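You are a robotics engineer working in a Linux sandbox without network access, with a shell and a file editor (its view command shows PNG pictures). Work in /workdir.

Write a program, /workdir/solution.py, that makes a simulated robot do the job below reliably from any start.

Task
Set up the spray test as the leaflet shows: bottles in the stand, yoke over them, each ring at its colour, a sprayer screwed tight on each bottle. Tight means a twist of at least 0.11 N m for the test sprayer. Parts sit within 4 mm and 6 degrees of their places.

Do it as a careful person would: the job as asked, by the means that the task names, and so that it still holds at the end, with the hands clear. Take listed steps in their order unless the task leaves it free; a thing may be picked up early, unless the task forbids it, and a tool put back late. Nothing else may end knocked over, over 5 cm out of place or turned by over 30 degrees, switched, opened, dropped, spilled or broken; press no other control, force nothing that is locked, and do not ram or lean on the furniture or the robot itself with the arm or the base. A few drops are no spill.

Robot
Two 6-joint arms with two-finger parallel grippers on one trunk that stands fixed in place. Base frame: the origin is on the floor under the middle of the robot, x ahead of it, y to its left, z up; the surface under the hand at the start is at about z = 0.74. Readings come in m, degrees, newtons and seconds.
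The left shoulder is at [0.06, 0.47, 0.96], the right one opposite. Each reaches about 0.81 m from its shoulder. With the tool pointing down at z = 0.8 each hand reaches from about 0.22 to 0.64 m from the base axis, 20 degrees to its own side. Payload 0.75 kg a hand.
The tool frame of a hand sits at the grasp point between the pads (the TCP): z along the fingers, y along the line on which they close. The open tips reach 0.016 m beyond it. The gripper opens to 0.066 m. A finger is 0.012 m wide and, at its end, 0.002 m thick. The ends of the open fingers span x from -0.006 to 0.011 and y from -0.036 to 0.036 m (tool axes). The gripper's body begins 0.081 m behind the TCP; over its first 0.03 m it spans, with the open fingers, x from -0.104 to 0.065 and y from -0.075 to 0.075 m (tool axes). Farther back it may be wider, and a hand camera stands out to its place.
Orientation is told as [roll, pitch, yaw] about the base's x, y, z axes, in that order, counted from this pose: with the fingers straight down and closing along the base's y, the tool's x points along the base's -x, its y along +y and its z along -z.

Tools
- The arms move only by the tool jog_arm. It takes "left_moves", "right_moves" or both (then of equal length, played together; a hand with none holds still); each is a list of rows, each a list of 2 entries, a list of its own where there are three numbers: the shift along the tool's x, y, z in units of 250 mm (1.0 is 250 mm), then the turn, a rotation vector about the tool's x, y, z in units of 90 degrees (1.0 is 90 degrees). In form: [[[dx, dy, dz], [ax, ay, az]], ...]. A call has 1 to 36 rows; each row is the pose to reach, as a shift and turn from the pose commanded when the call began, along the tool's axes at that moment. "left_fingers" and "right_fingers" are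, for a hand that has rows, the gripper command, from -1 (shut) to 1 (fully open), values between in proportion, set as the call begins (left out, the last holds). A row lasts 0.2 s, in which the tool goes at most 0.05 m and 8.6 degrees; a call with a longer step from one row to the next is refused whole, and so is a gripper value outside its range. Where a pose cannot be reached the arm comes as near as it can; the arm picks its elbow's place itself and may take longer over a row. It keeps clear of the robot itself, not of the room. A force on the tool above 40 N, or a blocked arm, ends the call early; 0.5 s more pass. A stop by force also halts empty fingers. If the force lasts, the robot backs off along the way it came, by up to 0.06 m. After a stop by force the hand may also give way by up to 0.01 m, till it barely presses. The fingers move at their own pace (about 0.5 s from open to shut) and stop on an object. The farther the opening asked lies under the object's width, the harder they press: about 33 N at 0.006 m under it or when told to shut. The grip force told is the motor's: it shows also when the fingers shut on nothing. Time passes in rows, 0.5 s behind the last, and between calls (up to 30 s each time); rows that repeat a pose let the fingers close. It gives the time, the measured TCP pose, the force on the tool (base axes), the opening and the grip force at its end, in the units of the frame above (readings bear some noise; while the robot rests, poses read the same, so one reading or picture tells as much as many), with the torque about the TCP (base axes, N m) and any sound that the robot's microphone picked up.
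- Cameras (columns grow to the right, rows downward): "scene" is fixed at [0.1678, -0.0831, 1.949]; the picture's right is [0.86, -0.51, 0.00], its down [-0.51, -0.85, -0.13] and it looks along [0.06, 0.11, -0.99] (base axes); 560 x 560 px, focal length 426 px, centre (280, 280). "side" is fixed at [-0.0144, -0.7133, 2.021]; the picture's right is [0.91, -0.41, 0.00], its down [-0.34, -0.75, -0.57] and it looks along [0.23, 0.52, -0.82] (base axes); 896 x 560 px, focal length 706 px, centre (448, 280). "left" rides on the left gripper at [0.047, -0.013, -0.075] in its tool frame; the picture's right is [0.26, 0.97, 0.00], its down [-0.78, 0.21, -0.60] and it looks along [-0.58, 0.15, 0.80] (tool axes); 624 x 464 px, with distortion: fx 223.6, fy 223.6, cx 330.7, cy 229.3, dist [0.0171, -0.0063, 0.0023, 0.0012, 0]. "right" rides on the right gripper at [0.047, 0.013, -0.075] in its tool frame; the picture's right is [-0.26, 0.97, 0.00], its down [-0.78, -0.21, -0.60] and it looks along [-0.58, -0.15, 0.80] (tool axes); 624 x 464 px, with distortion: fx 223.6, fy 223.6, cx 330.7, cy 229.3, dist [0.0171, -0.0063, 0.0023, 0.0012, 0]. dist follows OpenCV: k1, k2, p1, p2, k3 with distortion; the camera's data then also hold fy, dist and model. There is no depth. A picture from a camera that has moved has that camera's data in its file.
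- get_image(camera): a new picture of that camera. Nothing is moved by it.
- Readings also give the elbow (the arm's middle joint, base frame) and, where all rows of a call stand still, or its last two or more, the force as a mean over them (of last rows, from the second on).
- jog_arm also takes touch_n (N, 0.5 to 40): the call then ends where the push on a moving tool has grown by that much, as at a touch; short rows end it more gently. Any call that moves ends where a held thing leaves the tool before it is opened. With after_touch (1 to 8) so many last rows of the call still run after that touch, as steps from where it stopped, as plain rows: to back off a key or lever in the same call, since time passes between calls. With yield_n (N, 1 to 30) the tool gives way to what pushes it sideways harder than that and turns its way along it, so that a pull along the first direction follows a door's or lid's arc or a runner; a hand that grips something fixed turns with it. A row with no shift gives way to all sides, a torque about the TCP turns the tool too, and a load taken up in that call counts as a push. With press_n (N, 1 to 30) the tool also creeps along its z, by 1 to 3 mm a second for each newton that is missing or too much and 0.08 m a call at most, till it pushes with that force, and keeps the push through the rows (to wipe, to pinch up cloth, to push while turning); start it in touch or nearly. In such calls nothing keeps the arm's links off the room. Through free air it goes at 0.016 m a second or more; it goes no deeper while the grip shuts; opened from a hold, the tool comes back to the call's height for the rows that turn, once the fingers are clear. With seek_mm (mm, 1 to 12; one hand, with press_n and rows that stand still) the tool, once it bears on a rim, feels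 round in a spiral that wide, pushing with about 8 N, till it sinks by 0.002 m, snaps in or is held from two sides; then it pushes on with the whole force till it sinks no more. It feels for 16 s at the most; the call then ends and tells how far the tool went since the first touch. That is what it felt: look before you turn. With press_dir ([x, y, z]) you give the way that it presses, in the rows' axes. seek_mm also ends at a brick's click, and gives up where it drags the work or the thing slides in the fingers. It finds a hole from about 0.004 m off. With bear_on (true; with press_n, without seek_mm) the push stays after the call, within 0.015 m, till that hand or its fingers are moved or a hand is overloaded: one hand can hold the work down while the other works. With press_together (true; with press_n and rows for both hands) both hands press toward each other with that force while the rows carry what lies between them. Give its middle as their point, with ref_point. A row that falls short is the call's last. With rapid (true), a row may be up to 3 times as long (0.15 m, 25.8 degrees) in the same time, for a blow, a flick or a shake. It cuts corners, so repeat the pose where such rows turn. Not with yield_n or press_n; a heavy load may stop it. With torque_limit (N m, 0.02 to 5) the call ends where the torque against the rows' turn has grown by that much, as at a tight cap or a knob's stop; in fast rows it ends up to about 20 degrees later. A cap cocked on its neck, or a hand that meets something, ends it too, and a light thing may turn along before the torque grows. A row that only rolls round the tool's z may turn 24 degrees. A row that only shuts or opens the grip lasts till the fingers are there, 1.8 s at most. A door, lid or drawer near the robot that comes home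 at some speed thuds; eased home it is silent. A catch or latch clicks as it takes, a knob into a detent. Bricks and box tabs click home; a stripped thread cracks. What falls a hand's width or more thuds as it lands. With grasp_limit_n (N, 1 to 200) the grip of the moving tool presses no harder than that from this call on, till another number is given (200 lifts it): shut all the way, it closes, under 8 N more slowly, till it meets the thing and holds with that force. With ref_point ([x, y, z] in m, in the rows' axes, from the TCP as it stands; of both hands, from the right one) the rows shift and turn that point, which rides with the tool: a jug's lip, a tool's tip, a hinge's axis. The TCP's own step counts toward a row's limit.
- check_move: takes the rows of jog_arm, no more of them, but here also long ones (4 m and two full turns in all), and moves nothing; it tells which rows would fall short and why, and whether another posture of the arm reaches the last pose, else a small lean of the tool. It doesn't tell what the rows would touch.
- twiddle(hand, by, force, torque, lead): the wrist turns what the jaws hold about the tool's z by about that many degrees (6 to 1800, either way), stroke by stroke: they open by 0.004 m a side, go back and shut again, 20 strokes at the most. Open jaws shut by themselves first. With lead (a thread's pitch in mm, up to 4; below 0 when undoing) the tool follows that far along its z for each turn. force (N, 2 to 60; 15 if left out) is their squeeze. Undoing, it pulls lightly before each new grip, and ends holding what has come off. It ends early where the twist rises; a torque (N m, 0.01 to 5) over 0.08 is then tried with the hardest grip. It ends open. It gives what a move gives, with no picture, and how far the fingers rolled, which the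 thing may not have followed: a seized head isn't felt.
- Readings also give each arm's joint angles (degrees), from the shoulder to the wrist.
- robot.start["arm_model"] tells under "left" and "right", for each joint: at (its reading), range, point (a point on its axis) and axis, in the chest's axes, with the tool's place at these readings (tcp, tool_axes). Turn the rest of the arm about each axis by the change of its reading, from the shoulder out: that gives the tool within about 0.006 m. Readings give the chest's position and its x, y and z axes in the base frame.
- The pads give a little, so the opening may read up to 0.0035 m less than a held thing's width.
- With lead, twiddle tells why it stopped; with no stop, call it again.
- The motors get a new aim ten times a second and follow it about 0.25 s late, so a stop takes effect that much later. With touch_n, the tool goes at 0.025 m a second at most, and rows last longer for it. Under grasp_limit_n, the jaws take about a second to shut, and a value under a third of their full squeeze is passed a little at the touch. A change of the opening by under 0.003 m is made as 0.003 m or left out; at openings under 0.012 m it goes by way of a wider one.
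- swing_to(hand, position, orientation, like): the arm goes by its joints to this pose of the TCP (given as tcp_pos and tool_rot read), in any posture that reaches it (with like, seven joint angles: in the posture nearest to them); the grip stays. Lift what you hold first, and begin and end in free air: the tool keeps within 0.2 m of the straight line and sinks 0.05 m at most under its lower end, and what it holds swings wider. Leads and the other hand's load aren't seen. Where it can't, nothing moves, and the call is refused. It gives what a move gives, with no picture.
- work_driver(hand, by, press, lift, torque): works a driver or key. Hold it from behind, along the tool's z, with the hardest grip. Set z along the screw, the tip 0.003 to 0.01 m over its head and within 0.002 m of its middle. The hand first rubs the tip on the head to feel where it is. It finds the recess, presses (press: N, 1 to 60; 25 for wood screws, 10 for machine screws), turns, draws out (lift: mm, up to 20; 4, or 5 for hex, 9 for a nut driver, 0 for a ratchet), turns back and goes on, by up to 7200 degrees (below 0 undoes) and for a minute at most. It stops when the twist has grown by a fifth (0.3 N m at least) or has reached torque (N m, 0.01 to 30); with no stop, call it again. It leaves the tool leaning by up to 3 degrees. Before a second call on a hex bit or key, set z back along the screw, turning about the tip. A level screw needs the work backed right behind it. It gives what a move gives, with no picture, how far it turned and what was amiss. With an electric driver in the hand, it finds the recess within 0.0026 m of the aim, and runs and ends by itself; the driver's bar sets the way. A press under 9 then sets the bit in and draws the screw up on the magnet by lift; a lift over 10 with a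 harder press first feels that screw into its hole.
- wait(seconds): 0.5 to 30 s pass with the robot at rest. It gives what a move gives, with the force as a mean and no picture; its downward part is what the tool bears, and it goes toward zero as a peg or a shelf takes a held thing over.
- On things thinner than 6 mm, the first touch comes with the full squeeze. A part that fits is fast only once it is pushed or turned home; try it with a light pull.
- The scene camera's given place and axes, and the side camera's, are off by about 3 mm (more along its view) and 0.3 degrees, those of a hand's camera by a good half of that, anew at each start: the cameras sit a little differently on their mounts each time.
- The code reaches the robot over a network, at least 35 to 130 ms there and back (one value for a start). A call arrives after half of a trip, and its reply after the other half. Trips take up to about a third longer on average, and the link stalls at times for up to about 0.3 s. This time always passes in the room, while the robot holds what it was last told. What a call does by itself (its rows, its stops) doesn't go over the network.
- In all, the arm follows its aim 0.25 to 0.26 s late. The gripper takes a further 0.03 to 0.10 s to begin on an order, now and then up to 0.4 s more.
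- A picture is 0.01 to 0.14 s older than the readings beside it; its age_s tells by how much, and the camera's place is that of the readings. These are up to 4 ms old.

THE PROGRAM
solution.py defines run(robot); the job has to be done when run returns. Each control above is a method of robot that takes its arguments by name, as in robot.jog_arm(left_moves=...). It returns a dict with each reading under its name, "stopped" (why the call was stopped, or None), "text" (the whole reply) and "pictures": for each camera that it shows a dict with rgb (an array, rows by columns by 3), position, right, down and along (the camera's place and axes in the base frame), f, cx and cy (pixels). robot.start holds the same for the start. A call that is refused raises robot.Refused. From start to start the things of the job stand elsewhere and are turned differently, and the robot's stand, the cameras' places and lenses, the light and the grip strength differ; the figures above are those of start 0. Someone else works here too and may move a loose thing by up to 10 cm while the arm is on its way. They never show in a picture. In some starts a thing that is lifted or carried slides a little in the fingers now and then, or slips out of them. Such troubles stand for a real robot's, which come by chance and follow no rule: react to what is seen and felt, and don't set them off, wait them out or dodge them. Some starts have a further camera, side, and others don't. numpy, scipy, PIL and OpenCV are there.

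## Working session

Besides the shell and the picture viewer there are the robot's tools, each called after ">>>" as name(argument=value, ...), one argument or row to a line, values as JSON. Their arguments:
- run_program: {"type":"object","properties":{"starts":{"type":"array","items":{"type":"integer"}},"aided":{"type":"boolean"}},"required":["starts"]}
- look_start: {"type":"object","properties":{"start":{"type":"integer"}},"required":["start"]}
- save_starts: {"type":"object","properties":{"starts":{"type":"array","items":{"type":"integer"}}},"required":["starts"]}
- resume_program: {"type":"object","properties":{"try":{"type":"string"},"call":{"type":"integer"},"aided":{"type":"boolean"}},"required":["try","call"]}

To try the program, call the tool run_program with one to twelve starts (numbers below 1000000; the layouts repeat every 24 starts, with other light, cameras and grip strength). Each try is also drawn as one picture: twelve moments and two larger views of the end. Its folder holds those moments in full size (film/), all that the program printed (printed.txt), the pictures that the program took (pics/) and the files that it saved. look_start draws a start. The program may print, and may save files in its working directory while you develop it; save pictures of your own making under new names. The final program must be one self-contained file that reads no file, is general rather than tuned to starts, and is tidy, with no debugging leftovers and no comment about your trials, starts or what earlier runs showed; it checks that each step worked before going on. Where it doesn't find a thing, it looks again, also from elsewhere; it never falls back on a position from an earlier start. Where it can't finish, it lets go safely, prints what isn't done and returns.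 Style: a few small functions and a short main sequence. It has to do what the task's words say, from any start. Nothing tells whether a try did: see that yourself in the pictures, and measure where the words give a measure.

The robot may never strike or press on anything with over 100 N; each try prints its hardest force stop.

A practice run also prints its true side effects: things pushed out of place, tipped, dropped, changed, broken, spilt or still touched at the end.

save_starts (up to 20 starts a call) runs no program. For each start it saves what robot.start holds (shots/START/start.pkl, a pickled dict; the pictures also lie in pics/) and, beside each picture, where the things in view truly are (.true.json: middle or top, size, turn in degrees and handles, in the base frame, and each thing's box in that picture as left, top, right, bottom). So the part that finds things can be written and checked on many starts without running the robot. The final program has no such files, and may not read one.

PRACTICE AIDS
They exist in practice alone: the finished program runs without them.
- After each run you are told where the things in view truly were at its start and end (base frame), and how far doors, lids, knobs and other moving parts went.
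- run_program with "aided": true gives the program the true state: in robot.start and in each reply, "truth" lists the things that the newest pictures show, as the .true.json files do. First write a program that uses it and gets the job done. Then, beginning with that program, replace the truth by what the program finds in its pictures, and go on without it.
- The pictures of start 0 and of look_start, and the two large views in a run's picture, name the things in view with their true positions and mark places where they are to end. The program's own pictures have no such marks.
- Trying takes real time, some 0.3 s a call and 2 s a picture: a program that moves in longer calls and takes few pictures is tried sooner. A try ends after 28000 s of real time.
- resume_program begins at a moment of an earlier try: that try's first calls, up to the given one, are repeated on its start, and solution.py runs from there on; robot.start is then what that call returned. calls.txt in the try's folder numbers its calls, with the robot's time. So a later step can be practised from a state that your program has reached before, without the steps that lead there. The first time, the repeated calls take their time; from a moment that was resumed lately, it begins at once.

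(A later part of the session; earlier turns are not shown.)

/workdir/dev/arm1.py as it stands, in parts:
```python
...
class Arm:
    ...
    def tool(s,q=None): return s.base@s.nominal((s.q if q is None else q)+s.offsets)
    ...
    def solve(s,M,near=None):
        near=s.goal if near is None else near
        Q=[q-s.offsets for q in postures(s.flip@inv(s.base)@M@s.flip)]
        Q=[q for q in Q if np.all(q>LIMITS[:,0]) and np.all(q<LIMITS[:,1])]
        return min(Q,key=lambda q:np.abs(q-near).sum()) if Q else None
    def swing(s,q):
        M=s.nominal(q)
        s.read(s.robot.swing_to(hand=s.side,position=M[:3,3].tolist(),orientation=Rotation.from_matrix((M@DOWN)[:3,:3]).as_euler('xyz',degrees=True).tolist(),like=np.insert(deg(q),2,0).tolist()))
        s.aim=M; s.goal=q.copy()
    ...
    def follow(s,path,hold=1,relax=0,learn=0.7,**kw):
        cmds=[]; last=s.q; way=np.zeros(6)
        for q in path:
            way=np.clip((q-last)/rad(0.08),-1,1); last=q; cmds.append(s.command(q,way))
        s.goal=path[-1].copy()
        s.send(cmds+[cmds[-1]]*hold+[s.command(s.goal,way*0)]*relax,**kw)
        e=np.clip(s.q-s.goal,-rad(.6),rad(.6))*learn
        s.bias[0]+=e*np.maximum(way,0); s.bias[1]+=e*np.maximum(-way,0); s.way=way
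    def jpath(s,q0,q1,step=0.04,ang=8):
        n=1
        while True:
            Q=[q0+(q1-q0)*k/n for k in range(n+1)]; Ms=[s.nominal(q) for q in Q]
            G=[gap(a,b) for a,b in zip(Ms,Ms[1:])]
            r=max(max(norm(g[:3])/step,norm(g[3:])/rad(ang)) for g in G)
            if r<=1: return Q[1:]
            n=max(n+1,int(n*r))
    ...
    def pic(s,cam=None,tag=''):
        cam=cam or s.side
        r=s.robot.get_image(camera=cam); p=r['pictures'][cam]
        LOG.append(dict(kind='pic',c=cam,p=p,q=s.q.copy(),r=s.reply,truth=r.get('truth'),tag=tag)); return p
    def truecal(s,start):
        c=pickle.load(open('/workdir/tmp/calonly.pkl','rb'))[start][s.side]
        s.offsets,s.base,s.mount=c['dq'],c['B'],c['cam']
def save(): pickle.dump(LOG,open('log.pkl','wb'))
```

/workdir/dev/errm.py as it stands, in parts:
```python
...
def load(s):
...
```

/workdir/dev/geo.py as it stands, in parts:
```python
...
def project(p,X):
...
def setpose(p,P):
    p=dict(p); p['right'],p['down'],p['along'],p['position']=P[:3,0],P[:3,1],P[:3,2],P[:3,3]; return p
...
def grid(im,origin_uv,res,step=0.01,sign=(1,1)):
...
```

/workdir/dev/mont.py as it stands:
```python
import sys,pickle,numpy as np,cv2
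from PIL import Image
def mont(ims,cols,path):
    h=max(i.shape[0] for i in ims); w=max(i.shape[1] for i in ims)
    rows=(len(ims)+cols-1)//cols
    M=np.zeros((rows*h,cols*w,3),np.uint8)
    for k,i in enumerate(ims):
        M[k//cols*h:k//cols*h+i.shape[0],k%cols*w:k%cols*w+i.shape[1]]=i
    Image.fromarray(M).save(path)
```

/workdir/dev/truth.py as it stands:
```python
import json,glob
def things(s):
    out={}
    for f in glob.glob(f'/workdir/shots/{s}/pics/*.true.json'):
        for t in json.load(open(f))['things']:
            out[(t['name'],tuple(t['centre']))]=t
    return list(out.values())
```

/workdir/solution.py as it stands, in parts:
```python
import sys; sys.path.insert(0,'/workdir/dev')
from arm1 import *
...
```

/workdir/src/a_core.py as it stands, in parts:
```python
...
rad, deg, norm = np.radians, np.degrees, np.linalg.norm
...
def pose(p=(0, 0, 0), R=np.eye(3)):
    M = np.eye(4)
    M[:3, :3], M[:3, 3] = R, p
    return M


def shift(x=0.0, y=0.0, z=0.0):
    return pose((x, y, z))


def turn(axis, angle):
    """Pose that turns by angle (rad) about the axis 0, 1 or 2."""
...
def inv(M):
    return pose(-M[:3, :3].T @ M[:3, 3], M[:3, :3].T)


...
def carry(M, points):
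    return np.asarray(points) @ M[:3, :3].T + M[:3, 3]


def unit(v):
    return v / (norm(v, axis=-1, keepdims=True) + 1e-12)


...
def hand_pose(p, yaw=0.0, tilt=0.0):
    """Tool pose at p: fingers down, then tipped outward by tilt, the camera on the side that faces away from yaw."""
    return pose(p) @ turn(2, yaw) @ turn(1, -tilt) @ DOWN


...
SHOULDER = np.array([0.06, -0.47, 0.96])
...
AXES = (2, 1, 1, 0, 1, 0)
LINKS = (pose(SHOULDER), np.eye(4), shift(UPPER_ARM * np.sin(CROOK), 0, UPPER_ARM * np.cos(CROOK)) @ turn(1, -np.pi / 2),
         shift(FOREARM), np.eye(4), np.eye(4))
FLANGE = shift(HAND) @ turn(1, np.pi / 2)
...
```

```bash
cd /workdir/dev; head -50 ../runs/008_start9/printed.txt; cat > /tmp/a.py <<'E'
import sys; sys.path.insert(0,'/workdir/dev')
from mont import *
L=pickle.load(open('/workdir/runs/008_start9/log.pkl','rb'))
P=[e for e in L if e['kind']=='pic']
mont([e['p']['rgb'] for e in P[:16] if P.index(e) in (0,2,3,4,6,8,9,12,14)] if 0 else [P[k]['p']['rgb'] for k in (0,2,3,4,6,8,9,12,14)],3,'/workdir/tmp/a.png')
E
python /tmp/a.py
```

```text
[[ 0.26  0.97 -0.    0.36]
 [ 0.16 -0.04 -0.99  0.1 ]
 [-0.95  0.25 -0.16  1.08]
 [ 0.    0.    0.    1.  ]]
0.066 0.0657 0.066
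0.055 0.0546 0.0549
0.044 0.0437 0.044
0.033 0.0325 0.0329
0.022 0.0217 0.022
0.011 0.0109 0.0109
0.0 0.0 0.0
0 {'hold': 2, 'relax': 1} arrive [-0.3  -0.67  0.97  0.13 -0.1  -0.01]
   z 0.03 [-0.37  0.23  0.36  0.1   0.11  0.07]
   z 0.01 [-0.37 -0.41  0.87  0.18 -0.06 -0.2 ]
   z 0 [ 0.07 -0.15  0.88 -0.   -0.08  0.04]
   again [-0.35  0.02  0.65  0.04  0.02  0.03] [-0.02  0.93  0.79  0.66 -0.9   0.36]
   again [-0.04  0.25 -0.31  0.05  0.11  0.02] [-0.11  0.9   0.3  -0.61 -1.    0.41]
   again [ 0.25 -0.18 -0.22 -0.    0.04 -0.05] [ 0.24 -0.88  0.51 -1.   -0.36  0.72]
   again [ 0.66  0.03 -0.21  0.03 -0.17 -0.03] [ 0.66 -0.57  0.29 -0.33 -0.16  0.09]
   wait [ 0.43 -0.08 -0.42 -0.01 -0.13  0.04]
3 {'hold': 1, 'relax': 0} arrive [-0.95 -0.45 -0.42 -0.15  0.34 -0.06]
   z 0.03 [ 0.6  -0.09 -0.55 -0.07  0.    0.18]
   z 0.01 [-0.19 -0.1  -0.37  0.15 -0.1   0.02]
   z 0 [ 0.76  0.1  -0.02 -0.18 -0.07  0.03]
   again [ 0.15 -0.39  0.49 -0.14 -0.19  0.02] [-0.78 -1.    1.    1.   -0.78 -0.86]
   again [ 0.02 -0.38  0.17  0.11 -0.07  0.04] [-0.51  1.   -0.4   1.    0.71 -0.71]
   again [ 0.21  0.   -0.74  0.08  0.05  0.06] [ 1.  1. -1. -1.  1.  1.]
   again [-1.13 -0.02 -0.4  -0.14  0.28 -0.02] [ 0.74 -0.88 -0.66 -1.    1.    1.  ]
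   wait [-0.74 -0.01  0.7  -0.13  0.14  0.04]
4 {'hold': 2, 'relax': 1} arrive [-0.38  0.05 -1.06 -0.04 -0.22 -0.14]
   z 0.03 [-0.51  0.19 -1.06  0.12  0.04  0.07]
   z 0.01 [ 0.22  0.4  -0.08  0.08  0.1   0.08]
   z 0 [ 0.31 -0.02 -0.04  0.03  0.01 -0.27]
   again [-0.6  -1.04 -0.95 -0.11  0.21 -0.1 ] [ 0.34 -0.86  1.    0.01 -0.76 -1.  ]
   again [ 0.6   0.38  2.62  0.23 -0.11 -0.13] [ 0.75  0.97 -1.   -1.   -0.32 -0.45]
   again [ 0.51  0.38  1.53  0.2  -0.08  0.08] [ 0.57  0.35  1.   -0.85 -1.   -0.51]
   again [ 0.33 -0.22  0.86  0.02 -0.05  0.06] [ 0.6   0.46  1.   -1.   -0.38  1.  ]
   wait [ 0.32 -0.22  1.05  0.03 -0.06  0.06]
5 {'hold': 1, 'relax': 0} arrive [ 0.88  0.12 -1.05  0.04  0.12 -0.2 ]
   z 0.03 [ 0.09  0.26 -1.01 -0.1   0.23 -0.07]
   z 0.01 [ 0.12 -0.11 -0.18 -0.2   0.21 -0.08]
   z 0 [-0.24  0.33 -0.35  0.05  0.11  0.01]
   again [ 0.05 -0.16 -0.35 -0.09  0.04  0.05] [-0.14 -0.68 -0.22 -1.    0.16  0.34]
   again [-0.04 -0.06 -0.15 -0.15 -0.04  0.09] [ 0.09 -0.75  0.07  0.55 -0.48  0.49]
   again [ 0.14 -0.15 -0.07  0.01  0.02  0.14] [-1.   -0.42  0.28  1.   -0.54 -0.43]
   again [ 0.13 -0.15 -0.08  0.03 -0.01  0.14] [ 1.   -0.33  0.13 -1.   -0.34  1.  ]
   wait [-0.06 -0.52 -0.07  0.05 -0.05  0.12]
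6 {'hold': 2, 'relax': 1} arrive [-1.87 -0.27  0.07  0.1  -0.05  0.16]
   z 0.03 [-0.08  0.36 -1.2  -0.13  0.32 -0.14]
   z 0.01 [-0.61 -0.26 -0.52 -0.08  0.05 -0.09]
```

View /workdir/tmp/a.png

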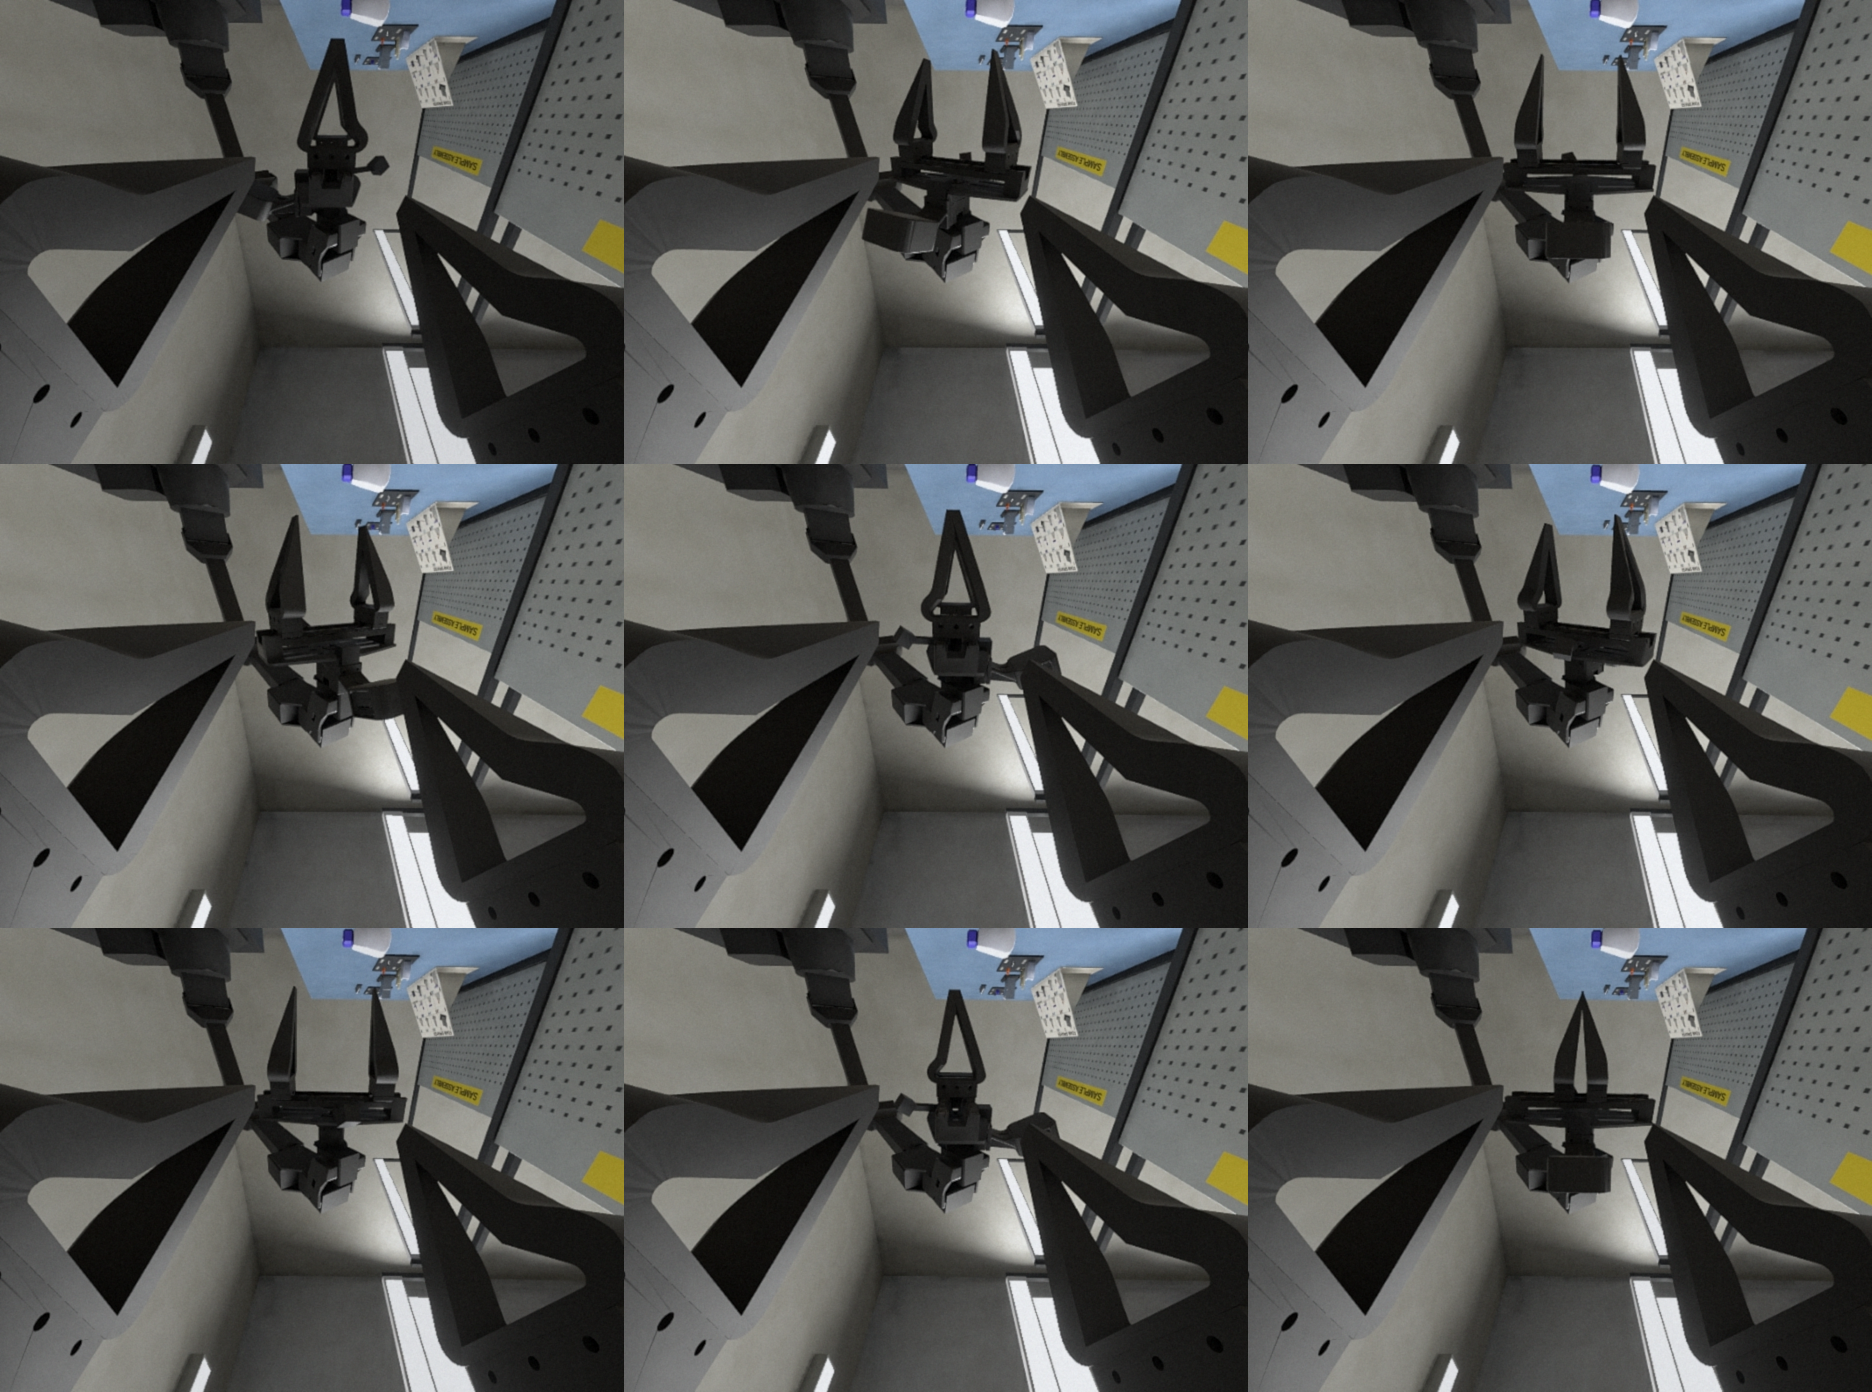

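```bash
cd /workdir/dev; cat > /tmp/a.py <<'E'
import sys; sys.path.insert(0,'/workdir/dev')
from arm1 import *
from geo import *
from mont import mont
L=pickle.load(open('/workdir/runs/008_start9/log.pkl','rb'))
P=[e for e in L if e['kind']=='pic']
class R: start=pickle.load(open('/workdir/shots/9/start.pkl','rb'))
a=Arm(R,'left'); a.truecal(9)
def view(e): return setpose(e['p'],inv(e['tag'][1])@a.tool(e['q'])@a.mount)
res=0.001
xs=np.arange(-0.12,0.12,res); ys=np.arange(-0.1,0.1,res); zs=np.arange(-0.22,0.03,res)
def carve(idx):
    occ=np.ones((len(xs),len(ys),len(zs)),bool)
    for k in idx:
        p=view(P[k]); g=cv2.cvtColor(p['rgb'],7)
        for i,x in enumerate(xs):
            Yy,Zz=np.meshgrid(ys,zs,indexing='ij')
            uv=(project(p,np.stack([Yy*0+x,Yy,Zz],-1))-0.5).astype(np.float32)
            m=cv2.remap(g,uv[...,0],uv[...,1],1)<62
            occ[i]&=m
    return occ
o=carve(range(10))
ims=[]
for k,(eu,o0,n) in ((0,(X,-0.12,480)),(6,(X,-0.12,480)),(3,(Y,-0.1,400)),(14,(Y,-0.1,400))):
    p=view(P[k]); U,V=np.meshgrid(np.arange(n),np.arange(500)); Xw=(o0+U[...,None]*0.0005)*eu+(-0.22+V[...,None]*0.0005)*Z
    uv=(project(p,Xw)-0.5).astype(np.float32); im=cv2.remap(p['rgb'],uv[...,0],uv[...,1],cv2.INTER_CUBIC); im=(255*(im/255.)**.5).astype(np.uint8)
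    ims.append(grid(im,(o0,-0.22),0.0005,0.02))
for ax,o0 in((1,-0.12),(0,-0.1)):
    im=o.sum(ax).T; im=(255-np.clip(im*6+(im>0)*60,0,255)).astype(np.uint8); im=cv2.resize(im,None,fx=2,fy=2,interpolation=0)
    ims.append(grid(cv2.cvtColor(im,8),(o0,-0.22),0.0005,0.02))
mont([ims[k] for k in (0,1,4,2,3,5)],3,'/workdir/tmp/a.png')
E
python /tmp/a.py
```

```text
(no output)
```

View /workdir/tmp/a.png

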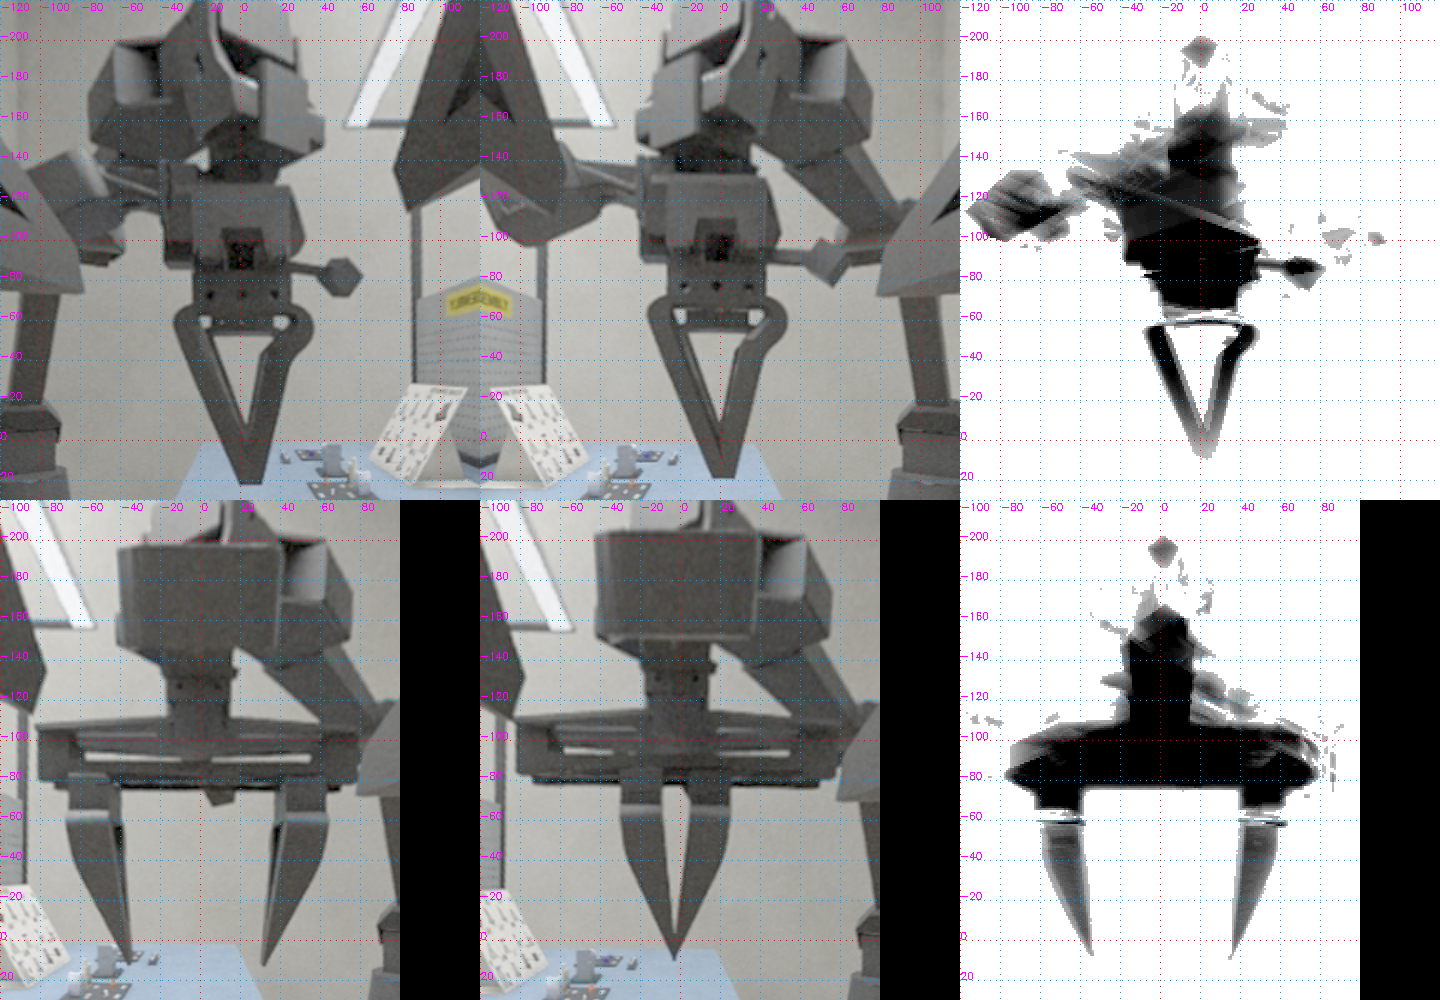

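```bash
cd /workdir/dev; cat > /tmp/a.py <<'E'
import sys; sys.path.insert(0,'/workdir/dev')
from mont import *
from geo import *
ims=[]
for s in range(24):
    st=pickle.load(open(f'/workdir/shots/{s}/start.pkl','rb')); P=st['pictures']
    print(s,np.round(P['scene']['position'],2),np.round(P['side']['position'],2),st['left_tcp_pos'],st['right_tcp_pos'])
    if s in(1,3,5,7,9,16,17,20,22):
        im=P['side']['rgb'].copy(); c=np.array(P['scene']['position'])
        for z in np.arange(0,1.9,0.1):
            u=project(P['side'],[c[0],c[1],z]); cv2.circle(im,tuple(int(v) for v in u),2,(255,0,0),-1)
            u=project(P['side'],[0,0,z]); cv2.circle(im,tuple(int(v) for v in u),2,(0,255,0),-1)
        ims.append(cv2.resize(im,None,fx=.7,fy=.7))
mont(ims,3,'/workdir/tmp/a.png')
E
python /tmp/a.py
```

```text
0 [ 0.17 -0.08  1.95] [-0.01 -0.71  2.02] [0.3115, 0.1696, 1.112] [0.3364, -0.1108, 1.0272]
1 [0.59 0.25 2.24] [-0.27  0.68  1.93] [0.3453, 0.0795, 1.0237] [0.3164, -0.159, 1.0866]
2 [ 0.47 -0.05  1.94] [0.18 0.6  1.75] [0.333, 0.1202, 0.998] [0.297, -0.1925, 1.1162]
3 [0.14 0.2  1.93] [ 0.93 -0.49  2.04] [0.3428, 0.0899, 1.0212] [0.3111, -0.1707, 1.0857]
4 [0.24 0.45 1.89] [0.33 0.92 1.49] [0.3661, 0.2021, 1.026] [0.2629, -0.1228, 1.0952]
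5 [ 0.72 -0.15  2.3 ] [ 0.07 -0.9   1.46] [0.3535, 0.0165, 0.9965] [0.3686, -0.2731, 1.0409]
6 [ 0.62 -0.02  1.98] [-0.38 -1.36  1.93] [0.2858, 0.0482, 1.0687] [0.2841, -0.2112, 1.1359]
7 [0.48 0.03 2.33] [-0.75 -1.54  2.2 ] [0.2774, 0.0851, 1.0813] [0.327, -0.1353, 1.0254]
8 [ 0.12 -0.12  1.93] [ 1.08 -0.21  1.59] [0.2838, 0.0597, 1.0599] [0.4005, -0.2828, 1.0654]
9 [ 0.13 -0.31  1.87] [0.81 0.59 1.63] [0.2807, 0.0742, 1.0652] [0.3705, -0.1939, 1.0306]
10 [0.09 0.11 1.96] [ 0.98 -0.44  1.55] [0.3709, 0.1928, 0.9987] [0.3346, -0.1172, 1.0358]
11 [0.28 0.39 1.94] [-0.47  1.57  1.53] [0.317, 0.1588, 1.0457] [0.3477, -0.0675, 1.0226]
12 [0.24 0.17 2.27] [ 0.12 -0.68  1.62] [0.3407, 0.0973, 0.9973] [0.3803, -0.173, 0.9984]
13 [0.14 0.35 1.88] [ 1.14 -0.29  1.98] [0.3412, 0.0954, 1.0438] [0.3748, -0.1847, 0.9978]
14 [-0.01 -0.13  1.89] [-0.25  0.98  1.8 ] [0.3472, 0.0701, 1.0182] [0.3793, -0.177, 0.998]
15 [0.04 0.16 2.29] [-0.16  0.86  1.43] [0.3653, 0.204, 1.0439] [0.3355, -0.1119, 0.9974]
16 [-0.    0.09  1.86] [1.09 0.3  1.57] [0.3446, 0.0818, 1.0231] [0.3648, -0.284, 1.1028]
17 [0.52 0.26 1.95] [-0.31 -1.06  2.06] [0.3098, 0.1724, 1.1055] [0.3424, -0.0893, 1.0246]
18 [0.29 0.39 1.84] [-0.1  -0.64  1.96] [0.3278, 0.134, 1.0294] [0.3188, -0.1537, 1.023]
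19 [0.52 0.11 1.93] [-0.02 -0.82  1.91] [0.339, 0.1036, 1.0242] [0.3273, -0.1337, 1.0243]
20 [0.2  0.06 1.92] [ 0.15 -0.6   1.74] [0.351, 0.049, 1.0336] [0.3813, -0.2873, 1.0768]
21 [0.29 0.31 2.32] [-0.16  0.7   1.7 ] [0.3926, 0.2947, 1.0791] [0.3349, -0.1163, 1.0315]
22 [0.49 0.1  1.95] [0.14 0.93 1.47] [0.3074, 0.1766, 1.0838] [0.2817, -0.0694, 1.0619]
23 [0.41 0.07 2.28] [ 0.08 -0.55  1.73] [0.3501, 0.0548, 0.9973] [0.317, -0.2734, 1.1102]
```

View /workdir/tmp/a.png

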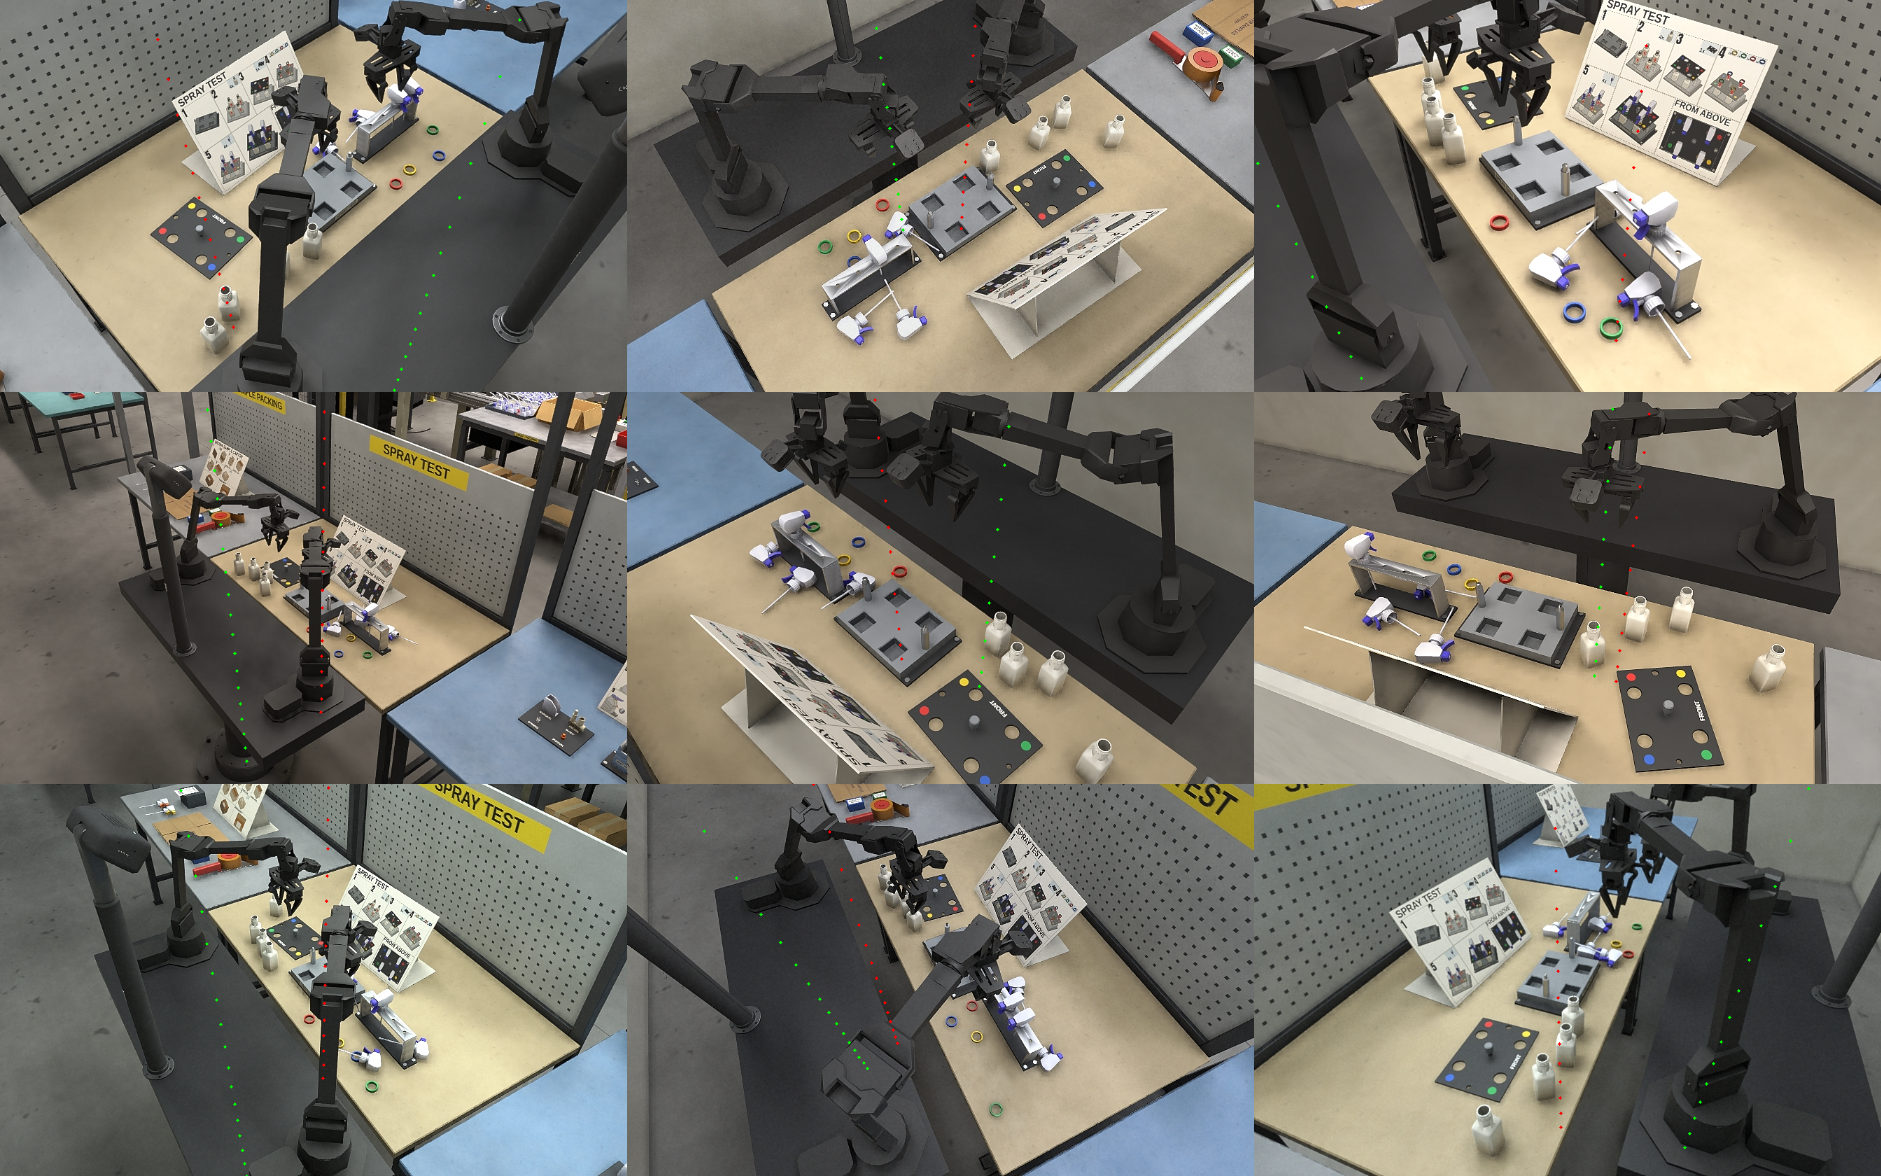

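```bash
cd /workdir/dev; cat > plan1.py <<'E'
from arm1 import *
from scipy.spatial import cKDTree
def chains(Q):
    Q=np.atleast_2d(Q); M=np.broadcast_to(np.eye(4),(len(Q),4,4)); F=[]
    for k,(link,ax) in enumerate(zip(LINKS,AXES)):
        R=np.tile(np.eye(4),(len(Q),1,1)); i,j=(ax+1)%3,(ax+2)%3
        R[:,i,i]=R[:,j,j]=np.cos(Q[:,k]); R[:,j,i]=np.sin(Q[:,k]); R[:,i,j]=-R[:,j,i]
        M=M@link@R; F.append(M)
    return F+[M@FLANGE]
def hand_balls(width):
    B=[]
    for z,x0,x1,y0,y1 in ((14,-4,9,0,3),(10,-5,9,0.3,4.5),(5,-7,10,.8,7),(-2,-9,11,1.5,10),(-12,-13,14,2.3,15),(-25,-18,18,3.4,22),(-42,-25,24,5,28),(-62,-32,32,6,29)):
        r=(y1-y0)/2
        for x in np.linspace(x0+r,x1-r,max(2,int((x1-x0)/(1.6*r)))):
            for s in(-1,1): B.append((x,s*(width*500+y0+r),z,r))
    for y in np.linspace(-60,60,7):
        for x in(-14,12): B.append((x,y,-93,19))
    B+=[(50,13,-83,15),(50,-13,-83,15),(-22,0,-112,24),(5,0,-118,26),(0,0,-145,28),(0,0,-175,40),(-55,0,-122,20),(-80,12,-118,22),(-80,-12,-118,22),(-97,12,-120,22),(-97,-12,-120,22)]
    return np.array(B)/1000
def balls(a,Q,width):
    F=[a.base@a.flip@f@a.flip for f in chains(np.atleast_2d(Q)+a.offsets)]; H=hand_balls(width)
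    P=H[:,:3]@F[6][:,:3,:3].transpose(0,2,1)+F[6][:,None,:3,3]
    e,w=F[2][:,None,:3,3],F[4][:,None,:3,3]; t=np.linspace(0,1,7)[None,:,None]
    return np.concatenate([P,e+(w-e)*t],1),np.r_[H[:,3],np.full(7,0.048)]
def boxpts(lo,hi,step=0.005):
    g=np.stack(np.meshgrid(*[np.linspace(a,b,int((b-a)/step)+2) for a,b in zip(lo,hi)]),-1).reshape(-1,3)
    return g[np.any(np.isclose(g,lo)|np.isclose(g,hi),1)]
class World:
    def __init__(s,pts): s.tree=cKDTree(np.vstack(pts))
    def clear(s,a,Q,width,other=None):
        P,r=balls(a,Q,width)
        d=np.minimum(s.tree.query(P,distance_upper_bound=0.08)[0],P[...,2]-0.74)
        d=np.minimum(d,np.maximum(P[...,0]-0.19,P[...,2]-0.845))
        c=SHOULDER*np.diag(a.flip)[:3]
        d=np.minimum(d,np.maximum(norm(P[...,:2]-c[:2],axis=-1)-0.09,P[...,2]-1.03))
        return (d-r).min(1)
    def free(s,a,q0,q1,width,margin):
        n=int(np.abs((q1-q0)*[.6,.6,.5,.25,.25,.12]).sum()/0.008)+2
        return s.clear(a,np.linspace(q0,q1,n),width).min()>margin
    def path(s,a,q0,q1,width,margin=0.012):
        rng=np.random.default_rng(0); f=lambda u,v:s.free(a,u,v,width,margin)
        if f(q0,q1): return [q1]
        def ups(q):
            M=a.tool(q); out=[q]
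            for d in (.04,.08,.13,.2):
                for D in (shift(z=d)@M,M@shift(z=-d),shift(z=d)@M@shift(z=-d)):
                    u=a.solve(D,q)
                    if u is not None and f(q,u): out.append(u)
            return out
        A,B=ups(q0),ups(q1)
        for u,v in sorted(itertools.product(A,B),key=lambda t:norm(t[0]-q0)+norm(t[0]-t[1])+norm(t[1]-q1)):
            if f(u,v): return [u,v,q1]
        for k in range(30):
            w=(q0+q1)/2; w[1:3]=rad([-15,80])+rng.normal(0,.2,2); w[4]+=rng.normal(0,.3)
            U=[u for u in A if f(u,w)]; V=[v for v in B if f(v,w)]
            if U and V: return [U[0],w,V[0],q1]
    def go(s,a,q,margin=0.012):
        P=s.path(a,a.goal,q,a.width,margin)
        if P is None: print('no path'); return False
        path=[]; last=a.goal
        for u in P: path+=a.jpath(last,u); last=u
        a.follow(path,hold=2,relax=1); return True
def look_pose(a,target,d,dist,roll,pix=(0,-0.35)):
    r=unit(np.cross(d,Z+1e-3*X)); C=pose(target-d*dist,np.array([r,np.cross(d,r),d]).T)@turn(2,roll)@turn(0,pix[1])@turn(1,pix[0])
    return C@inv(a.mount)
def world9():
    from truth import things
    P=[boxpts((.30,-.10,.74),(.48,.16,.772))]+[boxpts((.38,y-.01,.77),(.40,y+.01,.865)) for y in(.131,-.071)]+[boxpts((.395,-.42,.74),(.445,-.13,.85)),boxpts((.37,-.322,.85),(.455,-.285,.92))]
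    for t in things(9):
        c=np.array(t['centre']); h=np.array(t['size'])/2
        if t['name']=='leaflet': P.append(boxpts((.56,-.22,.74),(.8,.28,1.01),.02))
        elif 'sprayer' in t['name']:
            if t['tilt']: P.append(boxpts((c[0]-.08,c[1]-.08,.74),(c[0]+.08,c[1]+.08,.80),.01))
        else: P.append(carry(pose(c)@turn(2,rad(t['yaw'])),boxpts(-h,h)))
    return P
E
cat > ../solution.py <<'E'
import sys; sys.path.insert(0,'/workdir/dev')
from plan1 import *
def run(robot):
    L,R=Arm(robot,'left'),Arm(robot,'right')
    p=robot.start['pictures']['scene']['position']; C=pickle.load(open('/workdir/tmp/ids.pkl','rb'))
    s=min(C,key=lambda k:norm(C[k]-np.r_[p,robot.start['left_tcp_pos']])); print(s)
    L.truecal(s); R.truecal(s)
    W=World(world9()); rng=np.random.default_rng(s)
    T={9:[(L,'bottle',(.261,.228,.82),14),(L,'knob',(.445,.327,.76),8)],
       33:[(L,'post',(.39,.131,.83),10),(L,'pocket',(.336,.084,.76),6),(R,'postR',(.39,-.071,.83),8)],
       57:[(R,'spr',(.413,-.303,.88),16),(R,'rack',(.42,-.22,.81),10)],
       81:[(R,'lying',(.512,-.255,.755),8),(R,'lying2',(.43,-.40,.77),8),(R,'ring',(.313,-.422,.745),8)]}[s]
    try:
        L.swing(L.solve(hand_pose((0.3,0.5,1.1))))
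        R.swing(R.solve(hand_pose((0.3,-0.5,1.1))))
        for a,tag,P,n in T:
            cand=[]
            for k in range(6000):
                el=rng.uniform(0,1.5); az=rng.uniform(-np.pi,np.pi); d=np.array([np.cos(el)*np.cos(az),np.cos(el)*np.sin(az),-np.sin(el)]); dist=rng.uniform(.09,.2)
                q=a.solve(look_pose(a,np.array(P),d,dist,rng.uniform(-np.pi,np.pi),(0,rng.uniform(-.5,0))),rad([0,0,90,0,60,0]))
                if q is not None and abs(q[4])>.3 and abs(q[3])<2: cand.append((q,d,dist))
            cl=W.clear(a,np.array([c[0] for c in cand]),.066); cand=[c for c,v in zip(cand,cl) if v>.018]
            pick=[]
            for k in range(n):
                pick.append(max(cand,key=lambda c:min([norm(c[1]-p[1]) for p in pick]+[1])*(0.12/c[2])**2))
            while pick:
                k=np.argmin([np.abs(p[0]-a.goal).sum() for p in pick]); q,d,dist=pick.pop(k)
                if W.go(a,q): a.pic(tag=tag)
            W.go(a,a.solve(hand_pose((0.3,0.5 if a is L else -0.5,1.1)),rad([0,0,90,0,60,0])))
    finally: save()
E
python - <<'E'
import pickle,numpy as np
from truth import things
print([t for t in things(9) if t['name']=='leaflet'])
E
```

```text
[]
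```

>>> save_starts(
  starts=[33,57,81],
)

```text
shots/33: start.pkl, pics/000_scene.true.json, pics/000_right.true.json, pics/000_left.true.json, pics/000_side.true.json
shots/57: start.pkl, pics/000_scene.true.json, pics/000_right.true.json, pics/000_left.true.json, pics/000_side.true.json
shots/81: start.pkl, pics/000_scene.true.json, pics/000_right.true.json, pics/000_left.true.json, pics/000_side.true.json
```

```bash
cd /workdir/dev; sed -i "s/^    P=\[boxpts((.30/    P=[boxpts((.58,-.22,.74),(.8,.28,1.01),.01),boxpts((.30/" plan1.py; python - <<'E'
import pickle,numpy as np
C={}
for s in (9,33,57,81):
    st=pickle.load(open(f'/workdir/shots/{s}/start.pkl','rb')); C[s]=np.r_[st['pictures']['scene']['position'],st['left_tcp_pos']]; print(s,C[s], list(st['pictures']))
pickle.dump(C,open('/workdir/tmp/ids.pkl','wb'))
E
```

```text
9 [ 0.1307 -0.3127  1.8662  0.2807  0.0742  1.0652] ['scene', 'right', 'left', 'side']
33 [0.5636 0.0817 2.2776 0.2677 0.1122 1.0722] ['scene', 'right', 'left', 'side']
57 [-0.0061 -0.0927  1.8927  0.3361  0.1126  0.9984] ['scene', 'right', 'left', 'side']
81 [ 0.0689 -0.083   1.9154  0.3426  0.0902  0.9977] ['scene', 'right', 'left', 'side']
```

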